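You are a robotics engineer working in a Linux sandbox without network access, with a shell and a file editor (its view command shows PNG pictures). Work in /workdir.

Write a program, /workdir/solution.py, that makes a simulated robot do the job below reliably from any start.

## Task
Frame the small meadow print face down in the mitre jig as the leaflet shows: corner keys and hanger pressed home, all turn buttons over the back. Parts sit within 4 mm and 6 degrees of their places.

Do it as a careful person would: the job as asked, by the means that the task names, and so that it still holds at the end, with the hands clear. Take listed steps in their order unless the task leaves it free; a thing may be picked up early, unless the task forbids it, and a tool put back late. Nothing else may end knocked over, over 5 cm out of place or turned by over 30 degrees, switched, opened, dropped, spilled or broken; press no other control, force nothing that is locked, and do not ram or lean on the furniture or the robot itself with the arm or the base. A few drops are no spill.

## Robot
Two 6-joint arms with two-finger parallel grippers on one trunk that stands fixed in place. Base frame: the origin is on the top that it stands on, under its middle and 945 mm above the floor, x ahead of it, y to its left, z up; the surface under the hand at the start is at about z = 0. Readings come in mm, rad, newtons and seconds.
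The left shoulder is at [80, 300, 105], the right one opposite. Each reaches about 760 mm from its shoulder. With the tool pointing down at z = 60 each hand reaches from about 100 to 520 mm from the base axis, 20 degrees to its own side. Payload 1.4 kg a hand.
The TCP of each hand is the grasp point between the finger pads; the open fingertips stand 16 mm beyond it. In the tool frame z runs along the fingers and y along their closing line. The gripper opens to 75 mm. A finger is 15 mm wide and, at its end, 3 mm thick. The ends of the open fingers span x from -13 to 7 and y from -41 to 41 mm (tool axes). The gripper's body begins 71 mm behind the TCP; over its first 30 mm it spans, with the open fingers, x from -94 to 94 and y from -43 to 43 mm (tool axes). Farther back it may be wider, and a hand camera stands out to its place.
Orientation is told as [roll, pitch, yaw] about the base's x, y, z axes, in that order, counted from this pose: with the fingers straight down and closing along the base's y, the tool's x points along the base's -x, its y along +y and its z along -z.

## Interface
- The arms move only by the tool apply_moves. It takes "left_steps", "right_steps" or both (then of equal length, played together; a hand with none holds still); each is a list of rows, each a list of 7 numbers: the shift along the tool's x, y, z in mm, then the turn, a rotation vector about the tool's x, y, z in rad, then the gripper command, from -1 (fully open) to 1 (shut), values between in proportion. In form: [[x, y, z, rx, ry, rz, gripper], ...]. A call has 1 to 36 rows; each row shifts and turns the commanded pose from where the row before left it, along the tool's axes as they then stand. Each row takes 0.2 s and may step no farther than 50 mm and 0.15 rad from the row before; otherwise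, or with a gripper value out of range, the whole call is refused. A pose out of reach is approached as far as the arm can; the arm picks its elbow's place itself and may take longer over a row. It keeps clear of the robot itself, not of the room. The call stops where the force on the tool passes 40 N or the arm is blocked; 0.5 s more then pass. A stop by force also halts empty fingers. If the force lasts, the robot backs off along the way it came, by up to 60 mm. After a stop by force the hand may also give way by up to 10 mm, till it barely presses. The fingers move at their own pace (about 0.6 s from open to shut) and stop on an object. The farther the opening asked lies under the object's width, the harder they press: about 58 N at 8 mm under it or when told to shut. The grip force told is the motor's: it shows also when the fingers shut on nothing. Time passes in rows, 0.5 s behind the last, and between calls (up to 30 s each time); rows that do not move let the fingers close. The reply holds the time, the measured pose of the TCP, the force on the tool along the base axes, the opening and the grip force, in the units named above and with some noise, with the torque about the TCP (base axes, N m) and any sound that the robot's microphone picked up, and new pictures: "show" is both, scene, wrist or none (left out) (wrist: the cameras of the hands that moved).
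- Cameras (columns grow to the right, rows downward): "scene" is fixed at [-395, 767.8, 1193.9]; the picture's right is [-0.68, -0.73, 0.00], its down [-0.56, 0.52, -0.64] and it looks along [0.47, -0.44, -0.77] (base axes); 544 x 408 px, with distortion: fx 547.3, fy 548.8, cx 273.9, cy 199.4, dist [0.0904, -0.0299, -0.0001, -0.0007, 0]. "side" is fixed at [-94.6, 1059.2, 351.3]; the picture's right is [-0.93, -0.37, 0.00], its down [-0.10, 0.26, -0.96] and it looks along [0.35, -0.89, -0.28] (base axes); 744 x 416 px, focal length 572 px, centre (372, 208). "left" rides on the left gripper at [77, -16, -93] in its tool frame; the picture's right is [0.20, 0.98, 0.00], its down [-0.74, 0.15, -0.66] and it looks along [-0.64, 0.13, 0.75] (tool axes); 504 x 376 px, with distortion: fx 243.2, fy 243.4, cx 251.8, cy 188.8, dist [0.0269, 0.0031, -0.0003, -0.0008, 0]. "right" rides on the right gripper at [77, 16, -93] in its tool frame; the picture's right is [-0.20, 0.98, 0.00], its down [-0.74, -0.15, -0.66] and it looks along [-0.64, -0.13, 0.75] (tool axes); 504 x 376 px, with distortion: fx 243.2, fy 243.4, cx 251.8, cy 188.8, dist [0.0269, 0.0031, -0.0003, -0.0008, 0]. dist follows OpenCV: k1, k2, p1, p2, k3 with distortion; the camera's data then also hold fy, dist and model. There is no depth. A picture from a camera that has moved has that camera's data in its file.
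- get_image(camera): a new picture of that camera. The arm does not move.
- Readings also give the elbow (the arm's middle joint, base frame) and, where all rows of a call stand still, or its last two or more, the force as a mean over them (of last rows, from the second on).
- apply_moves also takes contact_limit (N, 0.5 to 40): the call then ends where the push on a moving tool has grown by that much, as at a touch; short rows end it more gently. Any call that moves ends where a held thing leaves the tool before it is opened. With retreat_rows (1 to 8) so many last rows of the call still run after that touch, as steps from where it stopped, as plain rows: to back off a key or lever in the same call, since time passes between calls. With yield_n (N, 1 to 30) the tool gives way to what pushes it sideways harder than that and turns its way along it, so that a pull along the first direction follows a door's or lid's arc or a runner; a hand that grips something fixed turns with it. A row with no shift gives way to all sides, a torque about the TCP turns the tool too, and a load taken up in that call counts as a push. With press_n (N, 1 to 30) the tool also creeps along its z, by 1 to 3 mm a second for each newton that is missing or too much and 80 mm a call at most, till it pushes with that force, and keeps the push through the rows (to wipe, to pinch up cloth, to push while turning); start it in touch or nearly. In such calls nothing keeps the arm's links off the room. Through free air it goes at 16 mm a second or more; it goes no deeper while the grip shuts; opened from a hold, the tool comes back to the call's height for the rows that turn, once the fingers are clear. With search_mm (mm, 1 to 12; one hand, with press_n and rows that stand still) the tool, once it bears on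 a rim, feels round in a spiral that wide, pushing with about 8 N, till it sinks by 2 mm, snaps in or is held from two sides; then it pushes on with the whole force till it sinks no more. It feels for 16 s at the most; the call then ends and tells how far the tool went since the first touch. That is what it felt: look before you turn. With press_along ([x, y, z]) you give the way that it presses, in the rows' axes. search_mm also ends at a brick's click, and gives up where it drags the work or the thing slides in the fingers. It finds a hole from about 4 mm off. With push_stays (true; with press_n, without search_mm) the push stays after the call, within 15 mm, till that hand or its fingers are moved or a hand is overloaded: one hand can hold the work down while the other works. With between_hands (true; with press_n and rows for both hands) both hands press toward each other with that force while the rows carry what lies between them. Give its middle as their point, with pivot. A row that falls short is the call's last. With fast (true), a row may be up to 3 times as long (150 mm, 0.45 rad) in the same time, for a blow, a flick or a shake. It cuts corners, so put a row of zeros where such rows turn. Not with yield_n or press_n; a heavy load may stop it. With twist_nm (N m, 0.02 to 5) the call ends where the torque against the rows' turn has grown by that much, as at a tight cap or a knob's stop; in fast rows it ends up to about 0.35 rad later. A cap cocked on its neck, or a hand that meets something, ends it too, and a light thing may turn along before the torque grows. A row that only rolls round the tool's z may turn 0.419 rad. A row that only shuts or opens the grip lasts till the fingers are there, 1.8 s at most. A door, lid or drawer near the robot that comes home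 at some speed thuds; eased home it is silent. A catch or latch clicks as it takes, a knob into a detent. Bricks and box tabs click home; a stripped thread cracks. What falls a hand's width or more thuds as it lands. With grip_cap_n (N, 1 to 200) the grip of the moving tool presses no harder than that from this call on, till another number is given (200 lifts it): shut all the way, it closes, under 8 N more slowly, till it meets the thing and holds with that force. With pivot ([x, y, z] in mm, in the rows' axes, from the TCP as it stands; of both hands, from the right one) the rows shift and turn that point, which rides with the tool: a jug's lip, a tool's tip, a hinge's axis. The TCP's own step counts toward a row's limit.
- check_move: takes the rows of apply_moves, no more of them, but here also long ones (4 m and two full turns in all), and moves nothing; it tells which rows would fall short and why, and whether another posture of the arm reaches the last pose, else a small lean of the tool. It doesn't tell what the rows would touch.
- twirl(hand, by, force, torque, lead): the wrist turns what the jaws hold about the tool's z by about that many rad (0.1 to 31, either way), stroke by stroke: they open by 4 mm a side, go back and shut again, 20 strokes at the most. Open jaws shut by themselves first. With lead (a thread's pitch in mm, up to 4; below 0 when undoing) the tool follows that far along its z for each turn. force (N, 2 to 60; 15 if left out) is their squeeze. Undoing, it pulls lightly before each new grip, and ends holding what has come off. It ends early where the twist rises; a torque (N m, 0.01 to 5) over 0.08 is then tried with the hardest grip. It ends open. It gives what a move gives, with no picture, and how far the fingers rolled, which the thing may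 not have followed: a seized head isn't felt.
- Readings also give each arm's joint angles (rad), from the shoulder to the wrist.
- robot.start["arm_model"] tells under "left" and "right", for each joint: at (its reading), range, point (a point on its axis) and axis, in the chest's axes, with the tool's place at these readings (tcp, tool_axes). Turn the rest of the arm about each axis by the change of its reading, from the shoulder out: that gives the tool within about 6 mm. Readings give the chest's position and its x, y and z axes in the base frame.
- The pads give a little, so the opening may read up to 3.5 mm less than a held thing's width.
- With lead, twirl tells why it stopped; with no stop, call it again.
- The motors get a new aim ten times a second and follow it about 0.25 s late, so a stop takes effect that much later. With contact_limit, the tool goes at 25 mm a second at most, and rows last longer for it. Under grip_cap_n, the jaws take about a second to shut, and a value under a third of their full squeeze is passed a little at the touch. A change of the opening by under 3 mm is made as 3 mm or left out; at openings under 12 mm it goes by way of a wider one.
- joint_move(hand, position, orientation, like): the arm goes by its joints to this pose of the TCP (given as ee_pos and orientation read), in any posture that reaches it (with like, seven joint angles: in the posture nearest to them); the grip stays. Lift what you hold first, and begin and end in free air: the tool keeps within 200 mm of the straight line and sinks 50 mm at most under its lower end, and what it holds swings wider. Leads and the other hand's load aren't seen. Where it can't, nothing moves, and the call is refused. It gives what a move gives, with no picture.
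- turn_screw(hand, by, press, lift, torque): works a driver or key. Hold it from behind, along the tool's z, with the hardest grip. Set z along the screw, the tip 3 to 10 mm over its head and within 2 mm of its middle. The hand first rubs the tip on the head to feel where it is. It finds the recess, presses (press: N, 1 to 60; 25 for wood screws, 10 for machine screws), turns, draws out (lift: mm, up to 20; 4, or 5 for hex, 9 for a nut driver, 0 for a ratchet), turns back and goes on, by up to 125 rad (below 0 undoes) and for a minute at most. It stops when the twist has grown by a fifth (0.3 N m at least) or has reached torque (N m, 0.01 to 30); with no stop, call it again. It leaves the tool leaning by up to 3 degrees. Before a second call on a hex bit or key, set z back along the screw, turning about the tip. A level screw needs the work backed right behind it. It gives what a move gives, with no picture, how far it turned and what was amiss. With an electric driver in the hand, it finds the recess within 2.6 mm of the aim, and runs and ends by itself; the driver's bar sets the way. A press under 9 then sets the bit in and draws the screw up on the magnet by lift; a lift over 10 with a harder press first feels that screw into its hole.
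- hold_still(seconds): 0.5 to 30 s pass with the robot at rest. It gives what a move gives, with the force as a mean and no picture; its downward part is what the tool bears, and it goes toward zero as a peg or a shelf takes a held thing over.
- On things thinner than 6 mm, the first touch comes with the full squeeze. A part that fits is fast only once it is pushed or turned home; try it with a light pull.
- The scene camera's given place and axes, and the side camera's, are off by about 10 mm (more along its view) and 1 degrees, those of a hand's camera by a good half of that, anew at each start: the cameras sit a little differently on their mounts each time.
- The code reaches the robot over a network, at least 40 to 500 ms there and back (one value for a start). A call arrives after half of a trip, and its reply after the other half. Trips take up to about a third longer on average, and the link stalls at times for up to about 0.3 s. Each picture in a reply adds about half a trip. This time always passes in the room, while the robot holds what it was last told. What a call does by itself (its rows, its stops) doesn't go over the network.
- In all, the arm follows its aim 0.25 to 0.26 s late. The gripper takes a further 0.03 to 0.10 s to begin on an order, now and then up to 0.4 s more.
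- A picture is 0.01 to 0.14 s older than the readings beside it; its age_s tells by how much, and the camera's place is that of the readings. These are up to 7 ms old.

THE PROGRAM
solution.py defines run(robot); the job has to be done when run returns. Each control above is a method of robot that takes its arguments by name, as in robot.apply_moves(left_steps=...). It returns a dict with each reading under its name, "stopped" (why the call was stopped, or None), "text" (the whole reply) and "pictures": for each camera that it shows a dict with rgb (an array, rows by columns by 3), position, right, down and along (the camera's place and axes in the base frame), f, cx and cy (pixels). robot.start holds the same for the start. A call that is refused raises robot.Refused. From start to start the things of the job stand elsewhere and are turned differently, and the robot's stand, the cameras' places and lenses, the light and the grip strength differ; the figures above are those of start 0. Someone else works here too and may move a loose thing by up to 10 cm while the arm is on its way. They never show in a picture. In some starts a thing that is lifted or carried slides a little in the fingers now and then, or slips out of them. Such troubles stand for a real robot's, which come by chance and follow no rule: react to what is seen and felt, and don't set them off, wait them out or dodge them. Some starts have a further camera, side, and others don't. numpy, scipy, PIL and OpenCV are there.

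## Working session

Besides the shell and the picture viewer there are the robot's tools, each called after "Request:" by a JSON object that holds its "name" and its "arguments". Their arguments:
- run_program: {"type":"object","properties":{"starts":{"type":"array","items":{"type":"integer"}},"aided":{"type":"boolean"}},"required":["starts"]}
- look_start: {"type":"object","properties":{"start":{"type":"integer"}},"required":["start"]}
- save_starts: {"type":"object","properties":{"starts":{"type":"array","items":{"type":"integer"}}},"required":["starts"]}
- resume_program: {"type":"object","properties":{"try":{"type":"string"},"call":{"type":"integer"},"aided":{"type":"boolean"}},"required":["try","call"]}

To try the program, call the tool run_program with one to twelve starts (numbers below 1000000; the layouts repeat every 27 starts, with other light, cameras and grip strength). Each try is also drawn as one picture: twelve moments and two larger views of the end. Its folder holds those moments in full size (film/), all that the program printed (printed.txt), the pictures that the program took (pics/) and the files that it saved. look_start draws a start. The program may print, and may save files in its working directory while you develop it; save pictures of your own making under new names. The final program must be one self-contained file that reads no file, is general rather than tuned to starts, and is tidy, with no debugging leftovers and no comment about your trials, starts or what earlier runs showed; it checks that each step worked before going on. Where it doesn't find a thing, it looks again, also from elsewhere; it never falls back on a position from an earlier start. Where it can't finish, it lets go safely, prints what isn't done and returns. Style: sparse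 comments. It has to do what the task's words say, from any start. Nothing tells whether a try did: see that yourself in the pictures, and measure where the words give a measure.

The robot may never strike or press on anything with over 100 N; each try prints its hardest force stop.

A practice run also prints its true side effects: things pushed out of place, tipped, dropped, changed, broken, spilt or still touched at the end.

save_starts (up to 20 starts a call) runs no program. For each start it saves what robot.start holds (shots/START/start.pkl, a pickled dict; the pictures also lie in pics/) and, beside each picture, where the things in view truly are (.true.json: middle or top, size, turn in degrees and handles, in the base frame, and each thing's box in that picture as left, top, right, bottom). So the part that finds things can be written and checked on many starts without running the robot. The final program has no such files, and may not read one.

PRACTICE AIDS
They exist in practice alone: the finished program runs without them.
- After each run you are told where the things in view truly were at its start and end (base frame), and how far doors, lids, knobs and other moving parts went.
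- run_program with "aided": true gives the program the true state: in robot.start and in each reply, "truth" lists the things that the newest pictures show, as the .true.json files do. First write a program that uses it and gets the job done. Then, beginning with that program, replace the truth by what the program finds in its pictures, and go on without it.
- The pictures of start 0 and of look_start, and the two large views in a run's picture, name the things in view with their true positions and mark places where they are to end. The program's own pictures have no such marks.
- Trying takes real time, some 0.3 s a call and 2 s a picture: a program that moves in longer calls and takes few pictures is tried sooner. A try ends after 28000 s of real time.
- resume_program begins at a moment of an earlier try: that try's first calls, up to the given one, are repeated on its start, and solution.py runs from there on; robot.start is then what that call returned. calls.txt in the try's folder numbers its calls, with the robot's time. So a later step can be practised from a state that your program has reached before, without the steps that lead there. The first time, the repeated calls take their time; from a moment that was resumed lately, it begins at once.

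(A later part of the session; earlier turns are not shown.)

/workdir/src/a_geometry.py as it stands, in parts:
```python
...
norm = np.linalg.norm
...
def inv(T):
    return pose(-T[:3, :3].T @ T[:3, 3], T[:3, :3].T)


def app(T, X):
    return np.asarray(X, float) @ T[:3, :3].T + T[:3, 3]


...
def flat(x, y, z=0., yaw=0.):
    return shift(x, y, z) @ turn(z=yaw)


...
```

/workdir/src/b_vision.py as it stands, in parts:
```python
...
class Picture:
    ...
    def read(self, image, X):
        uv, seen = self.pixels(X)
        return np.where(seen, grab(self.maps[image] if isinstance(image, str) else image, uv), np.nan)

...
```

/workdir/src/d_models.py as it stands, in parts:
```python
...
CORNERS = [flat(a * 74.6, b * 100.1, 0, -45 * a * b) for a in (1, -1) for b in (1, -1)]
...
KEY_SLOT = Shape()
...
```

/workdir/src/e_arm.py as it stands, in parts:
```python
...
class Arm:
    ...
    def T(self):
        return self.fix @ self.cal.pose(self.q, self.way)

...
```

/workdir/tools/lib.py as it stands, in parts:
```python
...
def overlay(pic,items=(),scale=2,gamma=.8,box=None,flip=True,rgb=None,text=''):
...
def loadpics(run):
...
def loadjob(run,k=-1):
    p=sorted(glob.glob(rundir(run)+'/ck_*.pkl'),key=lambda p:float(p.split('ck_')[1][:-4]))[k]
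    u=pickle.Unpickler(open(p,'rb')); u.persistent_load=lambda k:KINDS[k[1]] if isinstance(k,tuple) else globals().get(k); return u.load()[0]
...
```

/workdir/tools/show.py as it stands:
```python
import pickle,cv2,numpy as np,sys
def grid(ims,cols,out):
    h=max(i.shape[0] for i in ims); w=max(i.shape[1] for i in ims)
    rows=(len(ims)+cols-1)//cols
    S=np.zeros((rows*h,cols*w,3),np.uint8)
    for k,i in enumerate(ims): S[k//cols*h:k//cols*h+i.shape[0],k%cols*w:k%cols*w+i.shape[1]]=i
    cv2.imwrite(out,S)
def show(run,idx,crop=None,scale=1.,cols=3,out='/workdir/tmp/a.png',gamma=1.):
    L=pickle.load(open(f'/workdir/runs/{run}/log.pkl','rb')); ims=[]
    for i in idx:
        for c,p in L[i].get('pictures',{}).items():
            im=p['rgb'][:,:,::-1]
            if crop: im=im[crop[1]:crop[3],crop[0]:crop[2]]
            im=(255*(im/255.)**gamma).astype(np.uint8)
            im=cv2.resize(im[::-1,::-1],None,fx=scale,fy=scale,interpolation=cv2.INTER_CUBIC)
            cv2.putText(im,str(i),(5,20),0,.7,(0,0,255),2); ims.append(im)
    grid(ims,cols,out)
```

```bash
cd /workdir && for s in 4 5 19 26 1 13; do echo == $s; grep -h "dip\|snap" runs/028_start$s/log.txt | grep -v push | cut -c1-150 | head -24; done
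```

```text
== 4
[251 p48] dip 3 [-0.23 -0.12 -0.  ] 3.24
[252 p48] dipped [-0.21  0.37  0.  ] -3.14 [-0.33 14.55  4.24 -4.87  1.87 -0.09] [-2.5 -3.5 -1. ]
[261 p48] ODD apply_moves {} {'heard': 'snap'}
[285 p52] dip 1 [ 0.17 -0.18  0.  ] 4.37
[286 p52] dipped [0.2  0.54 0.  ] -4.37 [-0.96 28.6   3.05 -4.01  3.18 -1.6 ] [-2.  -1.7 -0.1]
[294 p52] ODD apply_moves {} {'heard': 'snap'}
[320 p56] dip 5 [-0.07 -0.06  0.  ] 2.68
[321 p56] dipped [-0.39 -0.22  0.  ] -4.95 [ 0.65 22.79  1.15  0.42  2.94  0.86] [-1.2 -2.   0.1]
[332 p56] ODD apply_moves {} {'heard': 'snap'}
[381 p64] dip 6 [ 0.16 -0.02  0.  ] 1.97
[382 p64] dipped [ 0.68 -0.83  0.  ] -3.4 [-2.41 11.08  0.13 -4.22  0.22 -1.12] [-3.3  5.9 -1.1]
[394 p64] ODD apply_moves {} {'heard': 'snap'}
[799 p112] dip 4 [-0.1  -0.06  0.  ] 2.94
[800 p112] dipped [-0.21 -0.18  0.  ] -0.49 [ 0.26  9.75  3.11 -2.23 -0.06  0.55] [-1.9 -2.7  1.4]
[815 p114] ODD apply_moves {} {'heard': 'snap'}
== 5
[340 p66] dip 18 [-0.84 -0.86  0.  ] 3.05
[341 p66] dipped [-0.46 -0.44  0.  ] -1.53 [ 0.45  8.81  3.14 -4.94  1.07 -0.54] [-4.3 -1.9 -0.6]
[366 p67] dip 10 [-0.01 -0.17  0.  ] 1.96
[367 p67] dipped [1.19 0.86 0.  ] -4.25 [  0.91  22.05 -12.45   6.38  -0.08   0.91] [-2.4 -3.1 -0.5]
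[375 p67] ODD apply_moves {} {'heard': 'snap'}
[403 p71] dip 4 [-0.32 -0.22 -0.  ] 4.0
[404 p71] dipped [-0.23 -0.33  0.  ] -4.1 [-1.26 25.57  0.64 -0.68 -0.82 -0.08] [-2.5 -0.1 -0.6]
[415 p71] ODD apply_moves {} {'heard': 'snap'}
[441 p75] dip 1 [ 0.2  -0.14 -0.  ] 3.71
[442 p75] dipped [0.6  0.65 0.  ] -3.96 [ 0.18 22.32  1.44 -3.85  1.19 -3.29] [-1.8 -2.9  1.3]
[459 p75] ODD apply_moves {} {'heard': 'snap'}
[511 p82] dip 4 [-0.17 -0.24  0.  ] 3.22
[512 p82] dipped [ 0.66 -0.03  0.  ] -3.85 [-1.15 37.59  0.21 -2.47 -0.14 -1.13] [-1.8  0.2  1. ]
[519 p82] ODD apply_moves {} {'heard': 'snap'}
[922 p126] dip 18 [0.25 0.27 0.  ] 3.49
[923 p126] dipped [0.27 0.55 0.  ] -4.02 [-2.92 25.65 -2.32  2.79  1.38  0.24] [-2.1 -2.1  0.6]
[928 p126] ODD apply_moves {} {'heard': 'snap'}
== 19
[288 p56] dip 1 [ 0.12 -0.15  0.  ] 3.14
[289 p56] dipped [ 0.03 -0.03  0.  ] -4.42 [ 0.39 13.06 11.78 -9.98 -1.73 -0.07] [-0.6 -0.1  1.2]
[302 p56] ODD apply_moves {} {'heard': 'snap'}
[325 p60] dip 2 [0.18 0.11 0.  ] 3.63
[326 p60] dipped [0.66 0.1  0.  ] -3.37 [ 1.82 22.12 -0.44 -1.09 -0.74 -0.79] [0.  0.  0.9]
[336 p60] ODD apply_moves {} {'heard': 'snap'}
[366 p64] dip 3 [-0.19 -0.3   0.  ] 3.75
[367 p64] dipped [ 0.05 -0.04  0.  ] -3.91 [ 0.93 22.2   2.71 -3.88 -0.38 -0.96] [-0.7 -3.  -0.4]
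[375 p64] ODD apply_moves {} {'heard': 'snap'}
[428 p73] dip 1 [ 0.01 -0.14  0.  ] 2.42
[429 p73] dipped [-0.01 -0.21  0.  ] -4.94 [  0.03   7.94  15.01 -11.75  -0.68   0.4 ] [-0.4  0.9 -0.1]
[440 p73] ODD apply_moves {} {'heard': 'snap'}
[841 p118] dip 0 [-0.28  0.2   0.  ] 3.41
[842 p118] dipped [0.35 0.48 0.  ] -1.07 [ 2.07 11.36  3.53 -5.83 -1.33  0.64] [-1.6  0.9  4.7]
[911 p126] dip 18 [ 0.32  0.31 -0.  ] 3.79
[912 p126] dipped [0.48 0.44 0.  ] -0.37 [ 1.21 12.64  0.68 -1.29  0.38 -0.17] [1.3 0.4 2.5]
[916 p126] ODD apply_moves {} {'heard': 'snap'}
== 26
[269 p48] dip 18 [-0.42  0.41  0.  ] -1.05
[270 p48] dipped [0.68 1.45 0.  ] -7.57 [  0.88   2.6   20.52 -22.59  -2.28  -0.86] [-0.4 -0.3 -0.6]
[285 p48] ODD apply_moves {} {'heard': 'snap'}
[308 p52] dip 2 [-0.34  0.    0.  ] 2.46
[309 p52] dipped [-0.08  0.06  0.  ] -1.72 [ 1.1  10.17  3.34 -3.76  0.1   0.82] [-2.9 -1.8  0.4]
[318 p52] ODD apply_moves {} {'heard': 'snap'}
[376 p62] dip 1 [ 0.04 -0.17  0.  ] 2.96
[377 p62] dipped [ 0.18 -0.43  0.  ] -1.62 [-0.34 28.81  1.29 -1.3  -1.12  2.  ] [-1.8  2.5  3.9]
[400 p63] dip 15 [-0.1  -0.24  0.  ] 2.83
[401 p63] dipped [-0.5 -0.3  0. ] -2.07 [-0.35 34.93 -1.97  3.36 -2.25  0.06] [-5.   1.1  1.5]
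[410 p64] dip 2 [-0.01  0.23  0.  ] 2.69
[411 p64] dipped [-0.47 -0.09  0.  ] -1.85 [-2.26 28.63  1.6   0.08 -1.92 -0.97] [-1.2  1.8  4.1]
[427 p65] dip 6 [0.04 0.33 0.  ] 2.8
[428 p65] dipped [ 0.23 -0.04  0.  ] -2.16 [-1.32 38.11 -3.93  2.14 -1.9   1.05] [-0.9  0.7  4.1]
[443 p66] dip 4 [-0.19  0.27  0.  ] 3.26
[444 p66] dipped [-0.29  0.1   0.  ] -2.67 [ 0.06 47.41 -5.91  5.02 -1.87  0.46] [-1.9  1.7  4.8]
[459 p67] dip 4 [-0.25  0.    0.  ] 3.23
[460 p67] dipped [-0.72  0.27  0.  ] -2.73 [ 1.05 40.44  0.19  2.75 -0.9   1.45] [-2.2  3.   4.4]
[487 p68] dip 16 [ 0.   -0.14  0.  ] 2.65
[488 p68] dipped [-0.14 -0.33  0.  ] -3.03 [ 3.9  40.33 -2.01  2.45 -5.92  4.37] [-3.7  0.6  4.1]
[496 p68] ODD apply_moves {} {'heard': 'snap'}
[548 p76] dip 2 [0.12 0.09 0.  ] 3.77
[549 p76] dipped [ 0.67 -0.66  0.  ] -3.5 [ 5.81 23.21  1.95 -3.25 -2.38  7.88] [0.  0.9 1.2]
[561 p76] ODD apply_moves {} {'heard': 'snap'}
== 1
[292 p52] dip 18 [0.43 0.53 0.  ] 4.09
[293 p52] dipped [0.84 0.79 0.  ] -0.58 [ 1.73 10.93  1.67 -3.62  1.36 -3.11] [-2.  -2.4 -0.3]
[302 p52] ODD apply_moves {} {'heard': 'snap'}
[325 p56] dip 1 [-0.11 -0.19  0.  ] 2.56
[326 p56] dipped [ 0.58 -0.15  0.  ] -3.22 [ 1.43 17.55  0.4  -2.31 -0.01  1.02] [-0.2 -0.9  0. ]
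[334 p56] ODD apply_moves {} {'heard': 'snap'}
[373 p60] dip 18 [-0.14  0.28  0.  ] 3.6
[374 p60] dipped [ 0.43 -0.08 -0.  ] -1.62 [ 2.36 15.61  0.78  0.02 -4.32  0.78] [-0.4 -2.8  0.2]
[387 p60] ODD apply_moves {} {'heard': 'snap'}
[416 p64] dip 6 [ 0.01 -0.09  0.  ] 3.96
[417 p64] dipped [ 0.21 -0.21  0.  ] -1.35 [ 1.33 37.35 -6.94  6.53 -2.16  1.43] [-1.6 -1.2  4.1]
[428 p65] dip 4 [-0.34  0.04  0.  ] 4.42
[429 p65] dipped [ 0.28 -0.08  0.  ] -1.34 [ 1.19 43.56 -9.71  8.07 -2.47 -0.68] [-1.1 -1.2  4.2]
[444 p66] dip 7 [-0.09  0.21  0.  ] 2.53
[445 p66] dipped [0.71 0.1  0.  ] -1.71 [ 2.01 25.02 -1.68 -0.47 -3.05  4.07] [-2.  -1.2  6.4]
[459 p67] dip 7 [-0.25  0.06  0.  ] 3.8
[460 p67] dipped [-0.12  0.65  0.  ] -1.67 [ 4.04 32.54 -1.72  1.04 -3.02  2.16] [-2.7 -3.1  6.6]
[471 p68] dip 3 [-0.1   0.03  0.  ] 3.66
[472 p68] dipped [0.47 0.02 0.  ] -1.75 [  1.17  43.89 -11.71   9.69  -2.91   3.36] [-1.5 -0.6  6.7]
[482 p69] dip 2 [-0.46 -0.    0.  ] 2.69
[483 p69] dipped [1.48 0.43 0.  ] -7.06 [ 2.87 54.34 -2.14 -5.38 -4.04  2.08] [-0.5 -1.5  1.4]
[490 p69] ODD apply_moves {} {'heard': 'snap'}
== 13
[274 p53] dip 13 [0.1  0.12 0.  ] 4.03
[275 p53] dipped [-0.35 -0.52  0.  ] -1.55 [ 0.91 11.05  3.2   0.76 -0.9   0.59] [-2.  -1.5  1.2]
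[284 p53] ODD apply_moves {} {'heard': 'snap'}
[311 p57] dip 6 [-0.17 -0.32  0.  ] 3.73
[312 p57] dipped [ 0.44 -0.14  0.  ] -4.14 [ 1.55 26.76 -2.78  2.34 -0.1   4.99] [-0.6 -1.2  1.7]
[320 p57] ODD apply_moves {} {'heard': 'snap'}
[373 p65] dip 4 [ 0.09 -0.03  0.  ] 2.99
[374 p65] dipped [0.35 0.48 0.  ] -5.09 [-2.2  23.39  0.22 -1.76  0.18 -2.2 ] [-0.3  1.8  0.5]
[382 p65] ODD apply_moves {} {'heard': 'snap'}
[425 p73] dip 1 [-0.27 -0.21  0.  ] 3.07
[426 p73] dipped [0.11 0.08 0.  ] -0.74 [ 1.62 29.88 -7.8   7.73 -0.53  1.74] [-1.1 -1.5  5.4]
[437 p74] dip 4 [-0.21  0.05  0.  ] 3.73
[438 p74] dipped [0.19 0.29 0.  ] -1.17 [-2.87 30.99 -4.12  4.45  1.08 -2.71] [-1.6 -2.1  5.1]
[449 p75] dip 3 [-0.26 -0.33  0.  ] 3.02
[450 p75] dipped [ 0.17 -0.13  0.  ] -1.76 [-0.15 28.96 -2.94  2.62 -0.67 -0.01] [-2.3 -1.9  4.7]
[464 p76] dip 7 [-0.39  0.01  0.  ] 3.98
[465 p76] dipped [-0.19  0.03  0.  ] -1.5 [ 0.06 33.95 -3.58  3.6  -0.24 -1.75] [-1.1 -1.1  5.7]
[483 p77] dip 11 [-0.36 -0.31  0.  ] 2.97
[484 p77] dipped [-0.28 -0.14  0.  ] -2.14 [-3.07 30.2  -2.43  3.53  1.14  0.14] [-0.5 -0.7  4. ]
[492 p78] dip 0 [-0.23 -0.4  -0.  ] 3.71
[493 p78] dipped [ 0.21 -0.26  0.  ] -4.0 [-1.9  38.84  1.23 -1.72  0.31 -4.56] [-1.5 -0.3  2.2]
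[501 p78] ODD apply_moves {} {'heard': 'snap'}
```

```bash
cd /workdir && awk '/^\[39[0-9] |^\[4[0-9][0-9] /' runs/028_start1/log.txt | grep -v "push\|refit" | cut -c1-150 | head -50; echo; awk '/^\[41[0-9] |^\[4[2-9][0-9] /' runs/028_start13/log.txt | grep "plan\|slot\|hold\|anchor" | cut -c1-150 | head -30; echo;  awk '/^\[3[6-9][0-9] |^\[4[0-9][0-9] /' runs/028_start26/log.txt | grep "plan\|slot\|hold\|anchor" | cut -c1-150 | head -12
```

```text
[390 p60] plan key [ 217.88 -247.23    0.  ] 5.11 right 5 [ 225.39 -184.78   28.  ] 134.9 True
[393 p61] anchor 0.98 210 [ 0.55 -0.54 -0.19 -0.04 -0.07  0.06]
[396 p62] anchor 0.91 82 [ 0.42  0.61  0.6  -0.05 -0.03  0.06]
[399 p62] grip 18.8 [ 0.26  0.05 -0.09 -0.11  0.08  0.1 ]
[403 p63] anchor 0.93 214 [-0.86 -0.13 -0.36  0.01 -0.03 -0.05]
[403 p63] hold 1.0 18 [-0.16  0.02 -0.29 -0.    0.2  -0.01]
[403 p63] slot 1.0 49 [-0.11  0.27 -0.01  0.    0.    0.02]
[407 p63] offset [-0.32  0.12  0.04  0.07 -0.05 -0.13] [-1.5  0.3  0.8]
[409 p64] anchor 0.84 185 [ 0.44  0.36 -0.33  0.03  0.01 -0.07]
[409 p64] hold 0.94 17 [-0.34 -0.02 -0.19 -0.01  0.16 -0.01]
[409 p64] slot 1.0 33 [-0.02 -0.23  0.03  0.    0.    0.01]
[416 p64] dip 6 [ 0.01 -0.09  0.  ] 3.96
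[417 p64] dipped [ 0.21 -0.21  0.  ] -1.35 [ 1.33 37.35 -6.94  6.53 -2.16  1.43] [-1.6 -1.2  4.1]
[418 p64] offset [ 0.25  0.02  4.49 -0.2   0.1  -0.06] [2.6 2.8 7.3]
[419 p64] offset [ 0.64 -0.12  4.49 -0.17 -0.18 -0.11] [1.8 1.5 9.1]
[419 p64] offset [ 0.64 -0.12  4.49 -0.17 -0.18 -0.11] [1.8 1.5 9.1]
[421 p64] offset [ 0.32 -0.4  -0.1  -0.18 -0.12 -0.16] [ 1.  -1.  -1.2]
[423 p65] anchor 0.87 189 [ 0.31 -0.14  0.    0.01 -0.01 -0.04]
[423 p65] hold 1.0 17 [-0.1   0.02 -0.19 -0.    0.18 -0.01]
[423 p65] slot 1.0 33 [0.   0.13 0.01 0.   0.   0.11]
[428 p65] dip 4 [-0.34  0.04  0.  ] 4.42
[429 p65] dipped [ 0.28 -0.08  0.  ] -1.34 [ 1.19 43.56 -9.71  8.07 -2.47 -0.68] [-1.1 -1.2  4.2]
[430 p65] offset [ 0.34 -0.26  4.55  0.03  0.05 -0.44] [4.5 3.5 8.1]
[431 p65] offset [ 0.72 -0.2   4.43  0.   -0.16 -0.04] [ 3.5  0.  10.4]
[431 p65] offset [ 0.72 -0.2   4.43  0.   -0.16 -0.04] [ 3.5  0.  10.4]
[434 p65] offset [-0.01 -0.37 -1.61  0.   -0.04 -0.07] [ 0.4  0.1 -2.4]
[436 p66] anchor 0.9 193 [ 0.21  0.39  0.02  0.04  0.02 -0.05]
[436 p66] hold 1.0 17 [-0.12 -0.01 -0.14  0.    0.12 -0.  ]
[436 p66] slot 1.0 31 [-0.02  0.17  0.02  0.    0.    0.05]
[444 p66] dip 7 [-0.09  0.21  0.  ] 2.53
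[445 p66] dipped [0.71 0.1  0.  ] -1.71 [ 2.01 25.02 -1.68 -0.47 -3.05  4.07] [-2.  -1.2  6.4]
[446 p66] offset [ 0.07 -0.2   4.06  0.44  0.1  -0.22] [ 0.1  1.  11.3]
[447 p66] offset [ 0.76 -0.22  4.19 -0.05 -0.13  0.03] [ 1.8 -0.5  7.6]
[447 p66] offset [ 0.76 -0.22  4.19 -0.05 -0.13  0.03] [ 1.8 -0.5  7.6]
[449 p66] offset [ 0.6  -1.1  -0.93 -0.04  0.09  0.09] [ 0.3  1.5 -0.6]
[451 p67] anchor 0.9 194 [ 0.08 -0.27 -0.06 -0.01 -0.03  0.04]
[451 p67] hold 0.94 16 [-0.05  0.02 -0.11  0.    0.12 -0.01]
[451 p67] slot 1.0 35 [ 0.02 -0.07  0.02  0.    0.    0.1 ]
[459 p67] dip 7 [-0.25  0.06  0.  ] 3.8
[460 p67] dipped [-0.12  0.65  0.  ] -1.67 [ 4.04 32.54 -1.72  1.04 -3.02  2.16] [-2.7 -3.1  6.6]
[461 p67] offset [ 0.95 -0.19  4.13  0.13 -0.07 -0.12] [3.1 1.9 9.1]
[462 p67] offset [ 1.54 -0.2   4.13 -0.01 -0.32  0.16] [ 1.  -0.1  9.5]
[462 p67] offset [ 1.54 -0.2   4.13 -0.01 -0.32  0.16] [ 1.  -0.1  9.5]
[465 p67] offset [-0.64 -0.8   0.46 -0.36  0.17  0.06] [ 0.5  2.3 -1.6]
[467 p68] anchor 0.94 204 [-0.34 -0.01  0.13  0.03  0.03  0.01]
[467 p68] hold 0.94 16 [ 0.03 -0.   -0.07  0.    0.05 -0.  ]
[467 p68] slot 0.97 39 [ 0.07 -0.02  0.02  0.    0.    0.08]
[471 p68] dip 3 [-0.1   0.03  0.  ] 3.66
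[472 p68] dipped [0.47 0.02 0.  ] -1.75 [  1.17  43.89 -11.71   9.69  -2.91   3.36] [-1.5 -0.6  6.7]
[473 p68] offset [-0.04 -0.01  3.86  0.07 -0.05 -0.26] [2.5 1.5 7.8]

[410 p70] anchor 0.99 295 [ 1.35 -0.14  0.07  0.09 -0.08 -0.16]
[413 p71] anchor 1.0 254 [-0.02 -0.06 -0.09 -0.03 -0.01 -0.  ]
[420 p72] anchor 0.9 193 [ 0.64  0.56  0.22  0.04 -0.03 -0.01]
[420 p72] hold 1.0 19 [-0.42 -0.02 -0.41  0.01  0.27  0.02]
[420 p72] slot 1.0 55 [ 0.11  0.24  0.    0.    0.   -0.7 ]
[423 p73] anchor 0.93 200 [-0.43 -0.1  -0.03  0.06 -0.02  0.06]
[423 p73] hold 1.0 19 [-0.39 -0.03 -0.25  0.    0.21  0.  ]
[423 p73] slot 0.94 33 [-0.25 -0.2   0.04  0.    0.   -0.5 ]
[432 p74] anchor 0.92 190 [ 0.28 -0.34 -0.05  0.02 -0.04 -0.09]
[432 p74] hold 0.95 18 [-0.14 -0.02 -0.32 -0.    0.21 -0.  ]
[432 p74] slot 1.0 37 [ 0.2  -0.04  0.03  0.    0.   -0.24]
[445 p75] anchor 0.92 189 [ 0.25  0.1   0.32  0.   -0.06 -0.05]
[445 p75] hold 0.95 18 [-0.2  -0.   -0.29 -0.    0.22 -0.01]
[445 p75] slot 1.0 33 [0.02 0.16 0.01 0.   0.   0.  ]
[456 p76] anchor 0.93 190 [-0.52  0.29 -0.3  -0.05 -0.05  0.08]
[456 p76] hold 1.0 19 [-0.11 -0.02 -0.19 -0.    0.15 -0.01]
[456 p76] slot 1.0 33 [-0.17 -0.02  0.02  0.    0.    0.02]
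[471 p77] anchor 0.93 191 [-0.12  0.46  0.2  -0.02  0.    0.06]
[471 p77] hold 1.0 19 [-0.13 -0.   -0.19  0.    0.17 -0.01]
[471 p77] slot 1.0 29 [-0.14 -0.    0.02  0.    0.    0.06]
[491 p78] anchor 0.93 190 [ 0.6  -0.65 -0.01  0.04  0.01 -0.06]
[491 p78] hold 1.0 19 [ 0.04  0.02 -0.1   0.    0.09 -0.01]
[491 p78] slot 0.91 41 [0.13 0.11 0.02 0.   0.   0.08]

[369 p61] anchor 0.96 218 [ 0.66 -0.1   0.25 -0.01 -0.04 -0.02]
[369 p61] hold 1.0 20 [-0.36  0.03 -0.27 -0.01  0.2  -0.01]
[369 p61] slot 0.83 49 [ 0.58  0.12  0.01  0.    0.   -0.27]
[374 p62] anchor 0.99 225 [-0.08 -0.4  -0.4  -0.06 -0.    0.09]
[374 p62] hold 1.0 20 [-0.26  0.03 -0.24  0.    0.17  0.01]
[374 p62] slot 0.84 31 [ 0.33 -0.18  0.01  0.    0.    0.09]
[384 p63] anchor 0.99 229 [ 0.22 -0.12  0.52 -0.04 -0.03  0.04]
[384 p63] hold 1.0 19 [-0.14  0.02 -0.21 -0.    0.18  0.  ]
[384 p63] slot 0.84 31 [-0.07  0.1  -0.    0.    0.   -0.11]
[407 p64] anchor 0.98 223 [ 0.36  1.05 -0.43  0.1  -0.09 -0.  ]
[407 p64] hold 1.0 19 [-0.15  0.01 -0.19 -0.01  0.18 -0.  ]
[407 p64] slot 0.78 29 [ 0.15 -0.15 -0.01  0.    0.    0.02]
```

```bash
cd /workdir && cat > tmp/t_v.py <<'EOF'
exec(open('/workdir/tools/lib.py').read())
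ims=[]
for run,ids,c in (('028_start1',(52,56,60,64,65),None),('028_start13',(53,57,65,73,74),None),('028_start26',(48,52,62,64,76),None)):
    P=loadpics(run); j=loadjob(run,1)
    for i in ids:
        p=P[i]; hand=p.T@inv(p.mount); tip=app(hand,(0,0,16))
        C=min(CORNERS,key=lambda C:norm((j.jig@C)[:2,3]-tip[:2])); C=j.jig@C
        ims.append(overlay(p,[(KEY_SLOT,C)],scale=4,gamma=.6,box=(app(C,(0,0,32)),48),text=f'{run[4:]} {i}'))
grid(ims,5,'tmp/a.png')
EOF
rm -f tmp/a.png; python tmp/t_v.py
```

```text
(no output)
```

View /workdir/tmp/a.png

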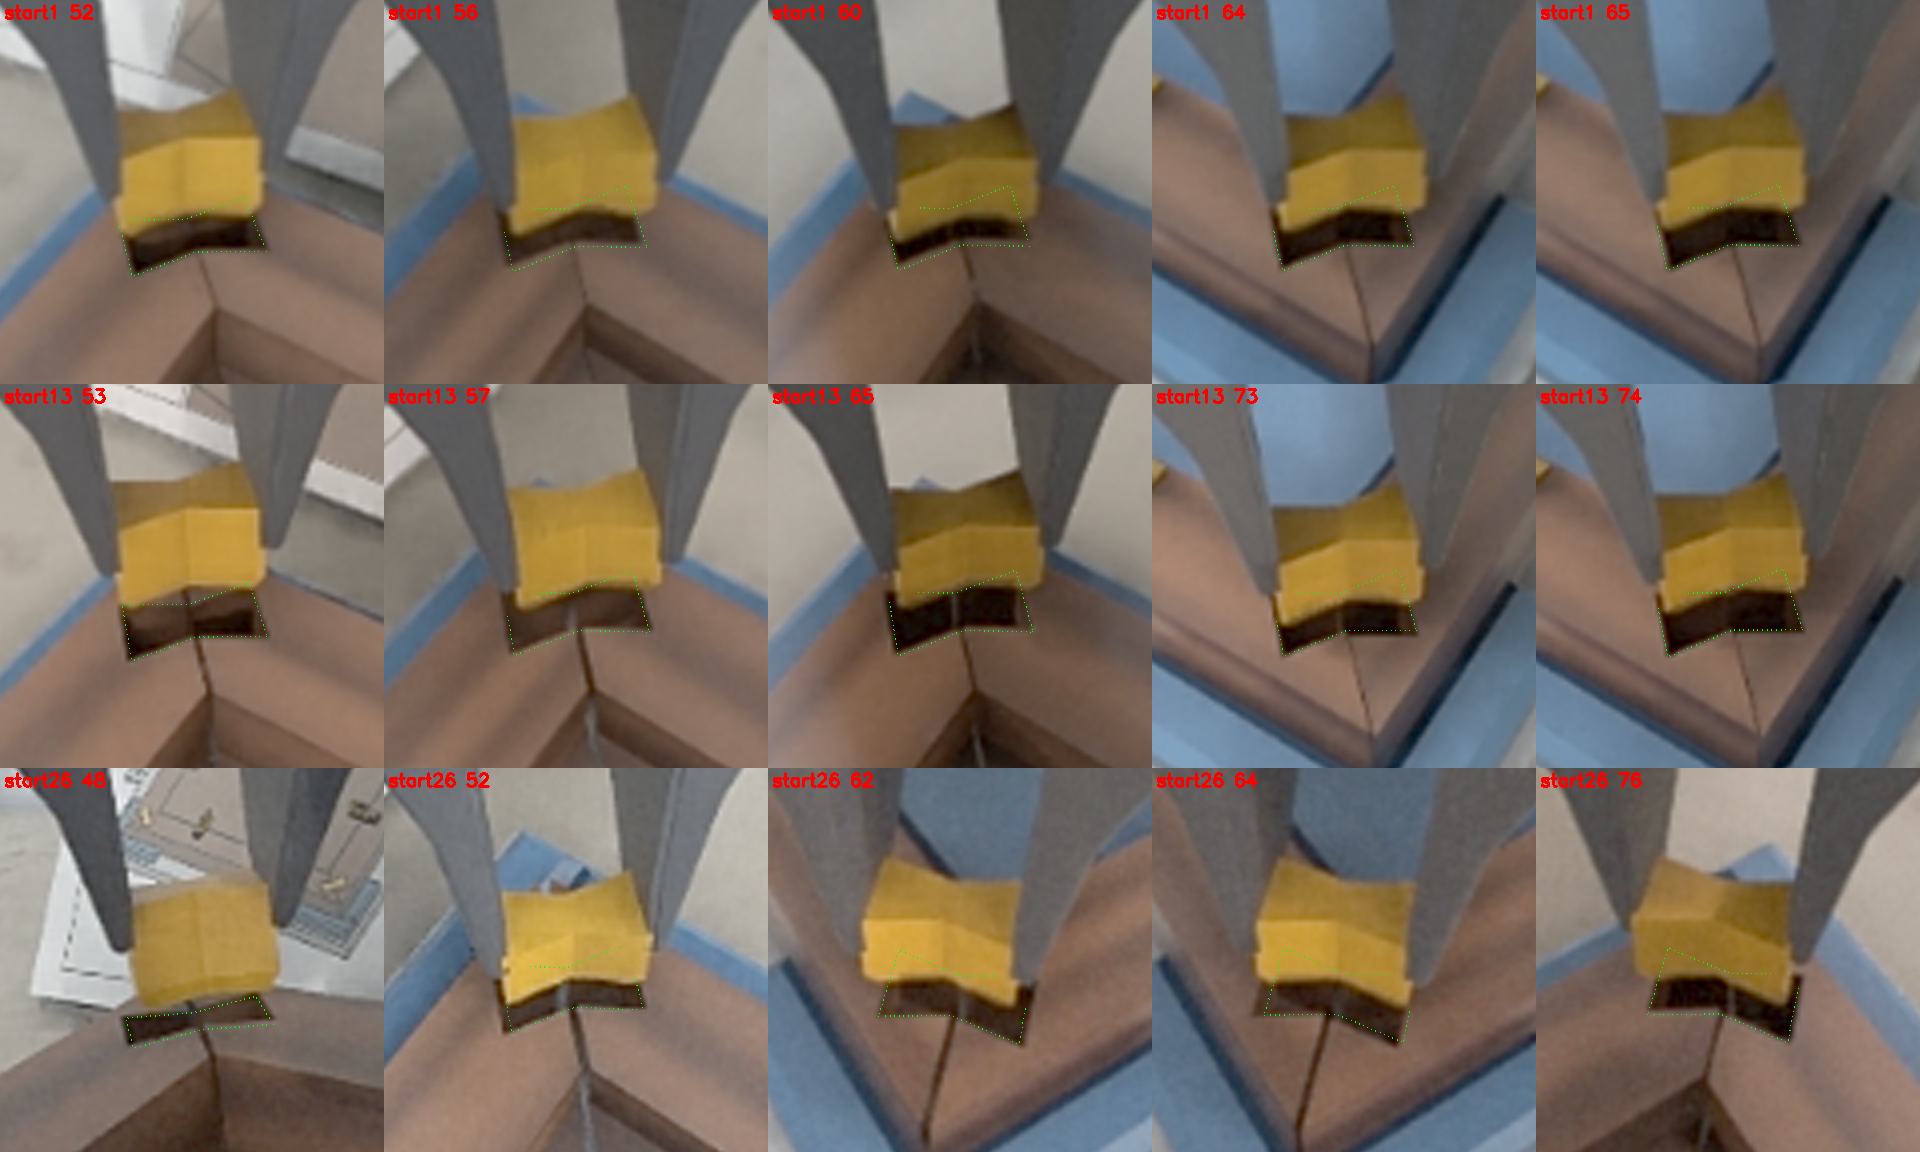

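```bash
cd /workdir && awk '/^\[(2[3-9][0-9]|[3-5][0-9][0-9]) /' runs/028_start11/log.txt | grep -v "push\|anchor\|offset\| dip " | cut -c1-140 | head -100
```

```text
[233 p47] hold 1.0 28 [-0.07 -0.03  0.05  0.    0.15  0.01]
[237 p47] plan key [270.89  69.7   17.1 ] 3.77 left 0 [374.67 214.67  28.  ] -45.03 True
[241 p48] refit 0.97 39 [ 0.5  -0.29  0.33  0.08  0.   -0.46]
[244 p49] refit 1.0 45 [-0.07  0.22 -0.18  0.22 -0.03 -0.06]
[250 p49] grip 18.8 [ 0.12 -0.1  -0.71  0.12 -0.07 -0.02]
[254 p50] hold 1.0 19 [-0.68  0.03 -0.41  0.01  0.27  0.  ]
[254 p50] slot 0.8 47 [-0.57 -0.38  0.    0.    0.    0.21]
[257 p51] hold 1.0 19 [-0.21  0.   -0.29  0.01  0.23  0.01]
[257 p51] slot 0.8 28 [-0.13  0.11  0.02  0.    0.    0.44]
[259 p51] dipped [0.35 0.13 0.  ] -4.99 [-0.51 27.16 -0.13 -1.9   1.71 -0.46] [-1.3  1.1  0.2]
[266 p51] ODD apply_moves {} {'heard': 'snap'}
[269 p51] plan key [ 164.43 -376.88    0.  ] 7.91 right 9 [374.55  14.47  28.  ] -135.03 True
[272 p52] refit 1.0 28 [-1.32  0.29 -0.05  0.01  0.07  0.57]
[275 p53] refit 1.0 50 [ 1.16 -0.18  0.13 -0.04  0.08  0.03]
[278 p53] grip 18.8 [ 0.69 -0.27  0.56  0.05  0.17  0.06]
[286 p54] hold 0.95 20 [-0.02 -0.03 -0.2   0.01  0.17  0.01]
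[286 p54] slot 0.97 61 [ 0.08  0.21  0.01  0.    0.   -0.61]
[289 p55] hold 1.0 21 [-0.06 -0.   -0.    0.    0.05  0.01]
[289 p55] slot 0.87 34 [ 0.53 -0.23  0.02  0.    0.   -0.42]
[293 p55] dipped [ 0.05 -0.19  0.  ] -2.27 [ 0.51 10.9   7.2  -4.48  0.96 -1.4 ] [-1.5 -1.7  1.2]
[303 p55] ODD apply_moves {} {'heard': 'snap'}
[306 p55] plan key [ 464.7  -377.25    0.  ] 17.87 right 9 [269.99  69.63  17.1 ] 59.97 False
[311 p56] refit 1.0 35 [-0.46  0.93  0.32 -0.05 -0.05  0.04]
[314 p57] refit 1.0 46 [ 0.37 -0.34 -0.2  -0.14  0.06  0.42]
[320 p57] grip 18.8 [-0.05 -0.29  0.64 -0.4   0.68 -0.18]
[326 p58] hold 1.0 20 [-0.71  0.02  0.01  0.01  0.12  0.01]
[331 p58] plan key [269.92  70.17  17.1 ] 5.15 left 5 [225.47 214.75  28.  ] 44.97 True
[335 p59] refit 1.0 39 [-1.05  0.97  0.15 -0.11  0.04 -0.6 ]
[338 p60] refit 1.0 44 [ 0.02 -0.09 -0.05 -0.22 -0.03  0.03]
[341 p60] grip 18.8 [-1.12 -0.18  0.98 -0.    0.06 -0.1 ]
[345 p61] hold 1.0 20 [-1.03  0.01 -0.12  0.    0.15  0.01]
[345 p61] slot 1.0 59 [-0.31  0.09 -0.    0.    0.    0.23]
[348 p62] hold 1.0 20 [-0.32  0.   -0.26  0.    0.24  0.01]
[348 p62] slot 0.97 33 [0.09 0.1  0.01 0.   0.   0.16]
[350 p62] dipped [-0.4   0.12  0.  ] -2.16 [-3.07 43.28 -0.28  1.51  0.27 -3.08] [-2.   1.3  4.5]
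[358 p63] hold 1.0 20 [-0.17 -0.01 -0.28  0.01  0.24  0.01]
[358 p63] slot 0.94 33 [ 0.08 -0.14  0.01  0.    0.    0.14]
[360 p63] dipped [-0.25 -0.07  0.  ] -2.49 [-1.87 40.63  0.01  1.99 -0.24 -2.01] [-2.1  0.9  5.2]
[369 p64] hold 1.0 20 [-0.17  0.01 -0.19 -0.    0.19  0.  ]
[369 p64] slot 1.0 33 [0.07 0.36 0.01 0.   0.   0.07]
[375 p64] dipped [-0.11 -0.24  0.  ] -2.8 [-0.53 44.54 -3.65  4.05 -0.04  0.38] [-1.8  1.7  5.7]
[385 p65] hold 0.95 19 [-0.11  0.   -0.18  0.    0.19  0.01]
[385 p65] slot 0.94 31 [ 0.1   0.17  0.01  0.    0.   -0.17]
[388 p65] dipped [-0.18  0.    0.  ] -2.8 [ 0.57 44.46 -7.6   7.49 -1.11  2.38] [-3.6  1.3  3.5]
[397 p66] hold 1.0 20 [-0.12  0.   -0.15 -0.    0.17  0.  ]
[397 p66] slot 0.94 33 [0.07 0.12 0.01 0.   0.   0.01]
[401 p66] dipped [ 0.16 -0.25 -0.  ] -3.22 [-0.   45.57 -3.53  3.52  0.55 -1.26] [-3.1  0.5  5.3]
[410 p67] hold 1.0 20 [-0.07 -0.   -0.13 -0.    0.16 -0.  ]
[410 p67] slot 0.94 31 [-0.03 -0.02  0.01  0.    0.   -0.12]
[418 p67] dipped [-0.42 -0.06  0.  ] -3.27 [-1.37 52.86 -6.16  6.75 -0.52  0.24] [-2.5 -0.2  4.4]
[454 p69] refit 0.67 26 [ 0.34 -2.04  8.51  0.17 -0.51  0.27]
[454 p69] key [ 0.34 -2.04  8.51  0.17 -0.51  0.27]
[454 p69] TROUBLE not home
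[454 p69] plan key [227.63 213.16  28.51] 9.22 left 6 [225.47 214.75  28.  ] 44.97 True
[457 p70] refit 1.0 23 [-0.27  0.42  0.7   0.01 -0.01 -0.39]
[460 p71] refit 1.0 27 [-0.1   0.89  0.65  0.    0.02  0.3 ]
[464 p71] grip 18.9 [ 0.11 -0.01 -1.24 -0.1  -0.52  0.03]
[468 p72] hold 1.0 23 [ 0.5   0.07  0.06 -0.01 -0.12 -0.01]
[468 p72] slot 1.0 61 [ 0.05  0.65 -0.03  0.    0.   -0.31]
[471 p73] hold 1.0 23 [ 0.14  0.03  0.13 -0.01 -0.12 -0.01]
[471 p73] slot 0.95 37 [ 0.08 -0.02  0.01  0.    0.   -0.16]
[491 p73] dipped [ 0.17 -0.51  0.  ] -3.29 [-1.14 41.32 -0.64  1.48  0.02 -1.53] [-2.4  1.   2.2]
[522 p75] refit 0.41 15 [-0.48 -0.87  8.77 -0.06 -1.27 -1.67]
[522 p75] TROUBLE the key is not where it was put
[558 p86] plan key [227.27 211.32  34.  ] 7.05 left 9 [225.47 214.75  28.  ] 44.97 True
[561 p87] refit 0.71 22 [-0.04 -0.53 -0.14  0.01 -0.12 -1.58]
[564 p88] refit 0.67 32 [ 0.14  4.58 -0.6  -0.01 -0.11 -0.62]
[567 p88] grip 18.8 [ 0.43 -0.61  1.28  0.38  0.41 -0.19]
[571 p89] hold 0.53 10 [-0.24 -0.01  0.03 -0.    0.02 -0.  ]
[571 p89] slot 1.0 55 [-0.25 -0.41 -0.    0.    0.    0.77]
[574 p90] hold 0.58 11 [ 0.16 -0.02  0.02 -0.    0.04  0.  ]
[574 p90] slot 1.0 29 [ 0.1  -0.08  0.01  0.    0.    0.35]
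[578 p90] dipped [0.19 0.06 0.  ] -1.23 [ 2.57 27.03 -1.68  0.6  -0.11  2.41] [-1.   0.5  5. ]
[584 p91] hold 0.55 11 [-0.03 -0.02  0.03 -0.01  0.03 -0.01]
[584 p91] slot 1.0 31 [-0.29  0.26  0.02  0.    0.    0.44]
[589 p91] dipped [0.21 0.22 0.  ] -1.19 [-2.16 25.95 -1.1   1.59  1.16 -0.24] [-0.9  2.4  4.9]
[595 p92] hold 0.55 11 [ 0.02 -0.02  0.03 -0.01  0.03 -0.01]
[595 p92] slot 1.0 29 [0.16 0.23 0.02 0.   0.   0.46]
[598 p92] dipped [ 0.1  -0.26  0.  ] -1.46 [-3.46 27.14 -2.52  1.37  2.92 -0.55] [-2.1  1.5  4.6]
```

```bash
cd /workdir && cat > tmp/t_v.py <<'EOF'
exec(open('/workdir/tools/lib.py').read())
ims=[]
for run,ids,c in (('028_start11',(60,61,62,67,68,69,70,71,73,74,75,87,88,89,90),None),):
    P=loadpics(run); j=loadjob(run,1)
    for i in ids:
        p=P[i]; C=j.jig@flat(-74.6,100.1,0,45)
        at=app(C,(0,0,30)) if i not in (60,61,89) else app(p.T@inv(p.mount),(0,0,25))
        ims.append(overlay(p,[(KEY_SLOT,C)],scale=4,gamma=.6,box=(at,48),text=f'{run[4:]} {i}'))
grid(ims,5,'tmp/a.png')
EOF
rm -f tmp/a.png; python tmp/t_v.py; awk '/^\[(34[89]|35[0-9]|41[89]|4[2-4][0-9]) /' runs/028_start11/log.txt | cut -c1-120 | head -40
```

```text
[348 p62] anchor 0.93 230 [ 0.1  -0.71  0.36  0.   -0.04 -0.06]
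[348 p62] hold 1.0 20 [-0.32  0.   -0.26  0.    0.24  0.01]
[348 p62] slot 0.97 33 [0.09 0.1  0.01 0.   0.   0.16]
[349 p62] dip 0 [-0.41  0.33  0.  ] 4.75
[350 p62] dipped [-0.4   0.12  0.  ] -2.16 [-3.07 43.28 -0.28  1.51  0.27 -3.08] [-2.   1.3  4.5]
[351 p62] offset [-0.36  1.1   3.69 -0.04  0.03  0.24] [ 1.7 -1.1  6.3]
[352 p62] offset [-1.35  0.43  3.72  0.57  0.53  0.25] [ 2.3 -1.3  8.1]
[352 p62] offset [-1.35  0.43  3.72  0.57  0.53  0.25] [ 2.3 -1.3  8.1]
[356 p62] offset [ 0.17  0.46  0.    0.21 -0.06 -0.23] [ 3.3 -1.5  0.6]
[358 p63] anchor 0.93 228 [ 0.08  0.68 -0.19  0.05 -0.04 -0.  ]
[358 p63] hold 1.0 20 [-0.17 -0.01 -0.28  0.01  0.24  0.01]
[358 p63] slot 0.94 33 [ 0.08 -0.14  0.01  0.    0.    0.14]
[359 p63] dip 0 [-0.09  0.01  0.  ] 4.03
[418 p67] dipped [-0.42 -0.06  0.  ] -3.27 [-1.37 52.86 -6.16  6.75 -0.52  0.24] [-2.5 -0.2  4.4]
[419 p67] offset [-0.64  0.56  2.69  0.21  0.28 -0.21] [ 2.4 -1.7  6.1]
[420 p67] offset [-1.14  0.3   2.53  0.73  0.47  0.19] [ 2.5 -2.3  8.7]
[421 p67] push 4.42 [ 3.3 -2.5 14.1] [224.03 214.65  39.83] False
[422 p67] offset [-1.24  0.46  2.45  0.63  0.47  0.17] [ 3.4 -2.9  9.3]
[432 p67] push 12.0 [ 2.3 -1.2 15. ] [227.62 213.44  39.99] False
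[433 p67] push 24.0 [ 3.5 -2.5 27.5] [226.1  214.19  38.31] False
[434 p67] push 27.0 [ 2.1 -1.7 26.9] [226.   214.37  37.81] False
[435 p67] push 30.0 [ 3.8 -3.6 30. ] [225.94 214.49  37.21] False
[441 p67] push 12.0 [ 4.  -1.  11.7] [227.18 213.24  40.04] False
[442 p67] push 24.0 [ 3.2 -1.8 20.5] [227.32 213.41  39.54] False
[443 p67] push 31.92 [ 1.7 -1.1 26.2] [225.57 214.45  37.73] False
[444 p67] push 35.08 [ 2.8 -1.1 28.6] [225.47 214.41  37.43] False
[445 p67] push 38.08 [ 2.6 -1.8 32.4] [225.17 214.77  36.1 ] False
```

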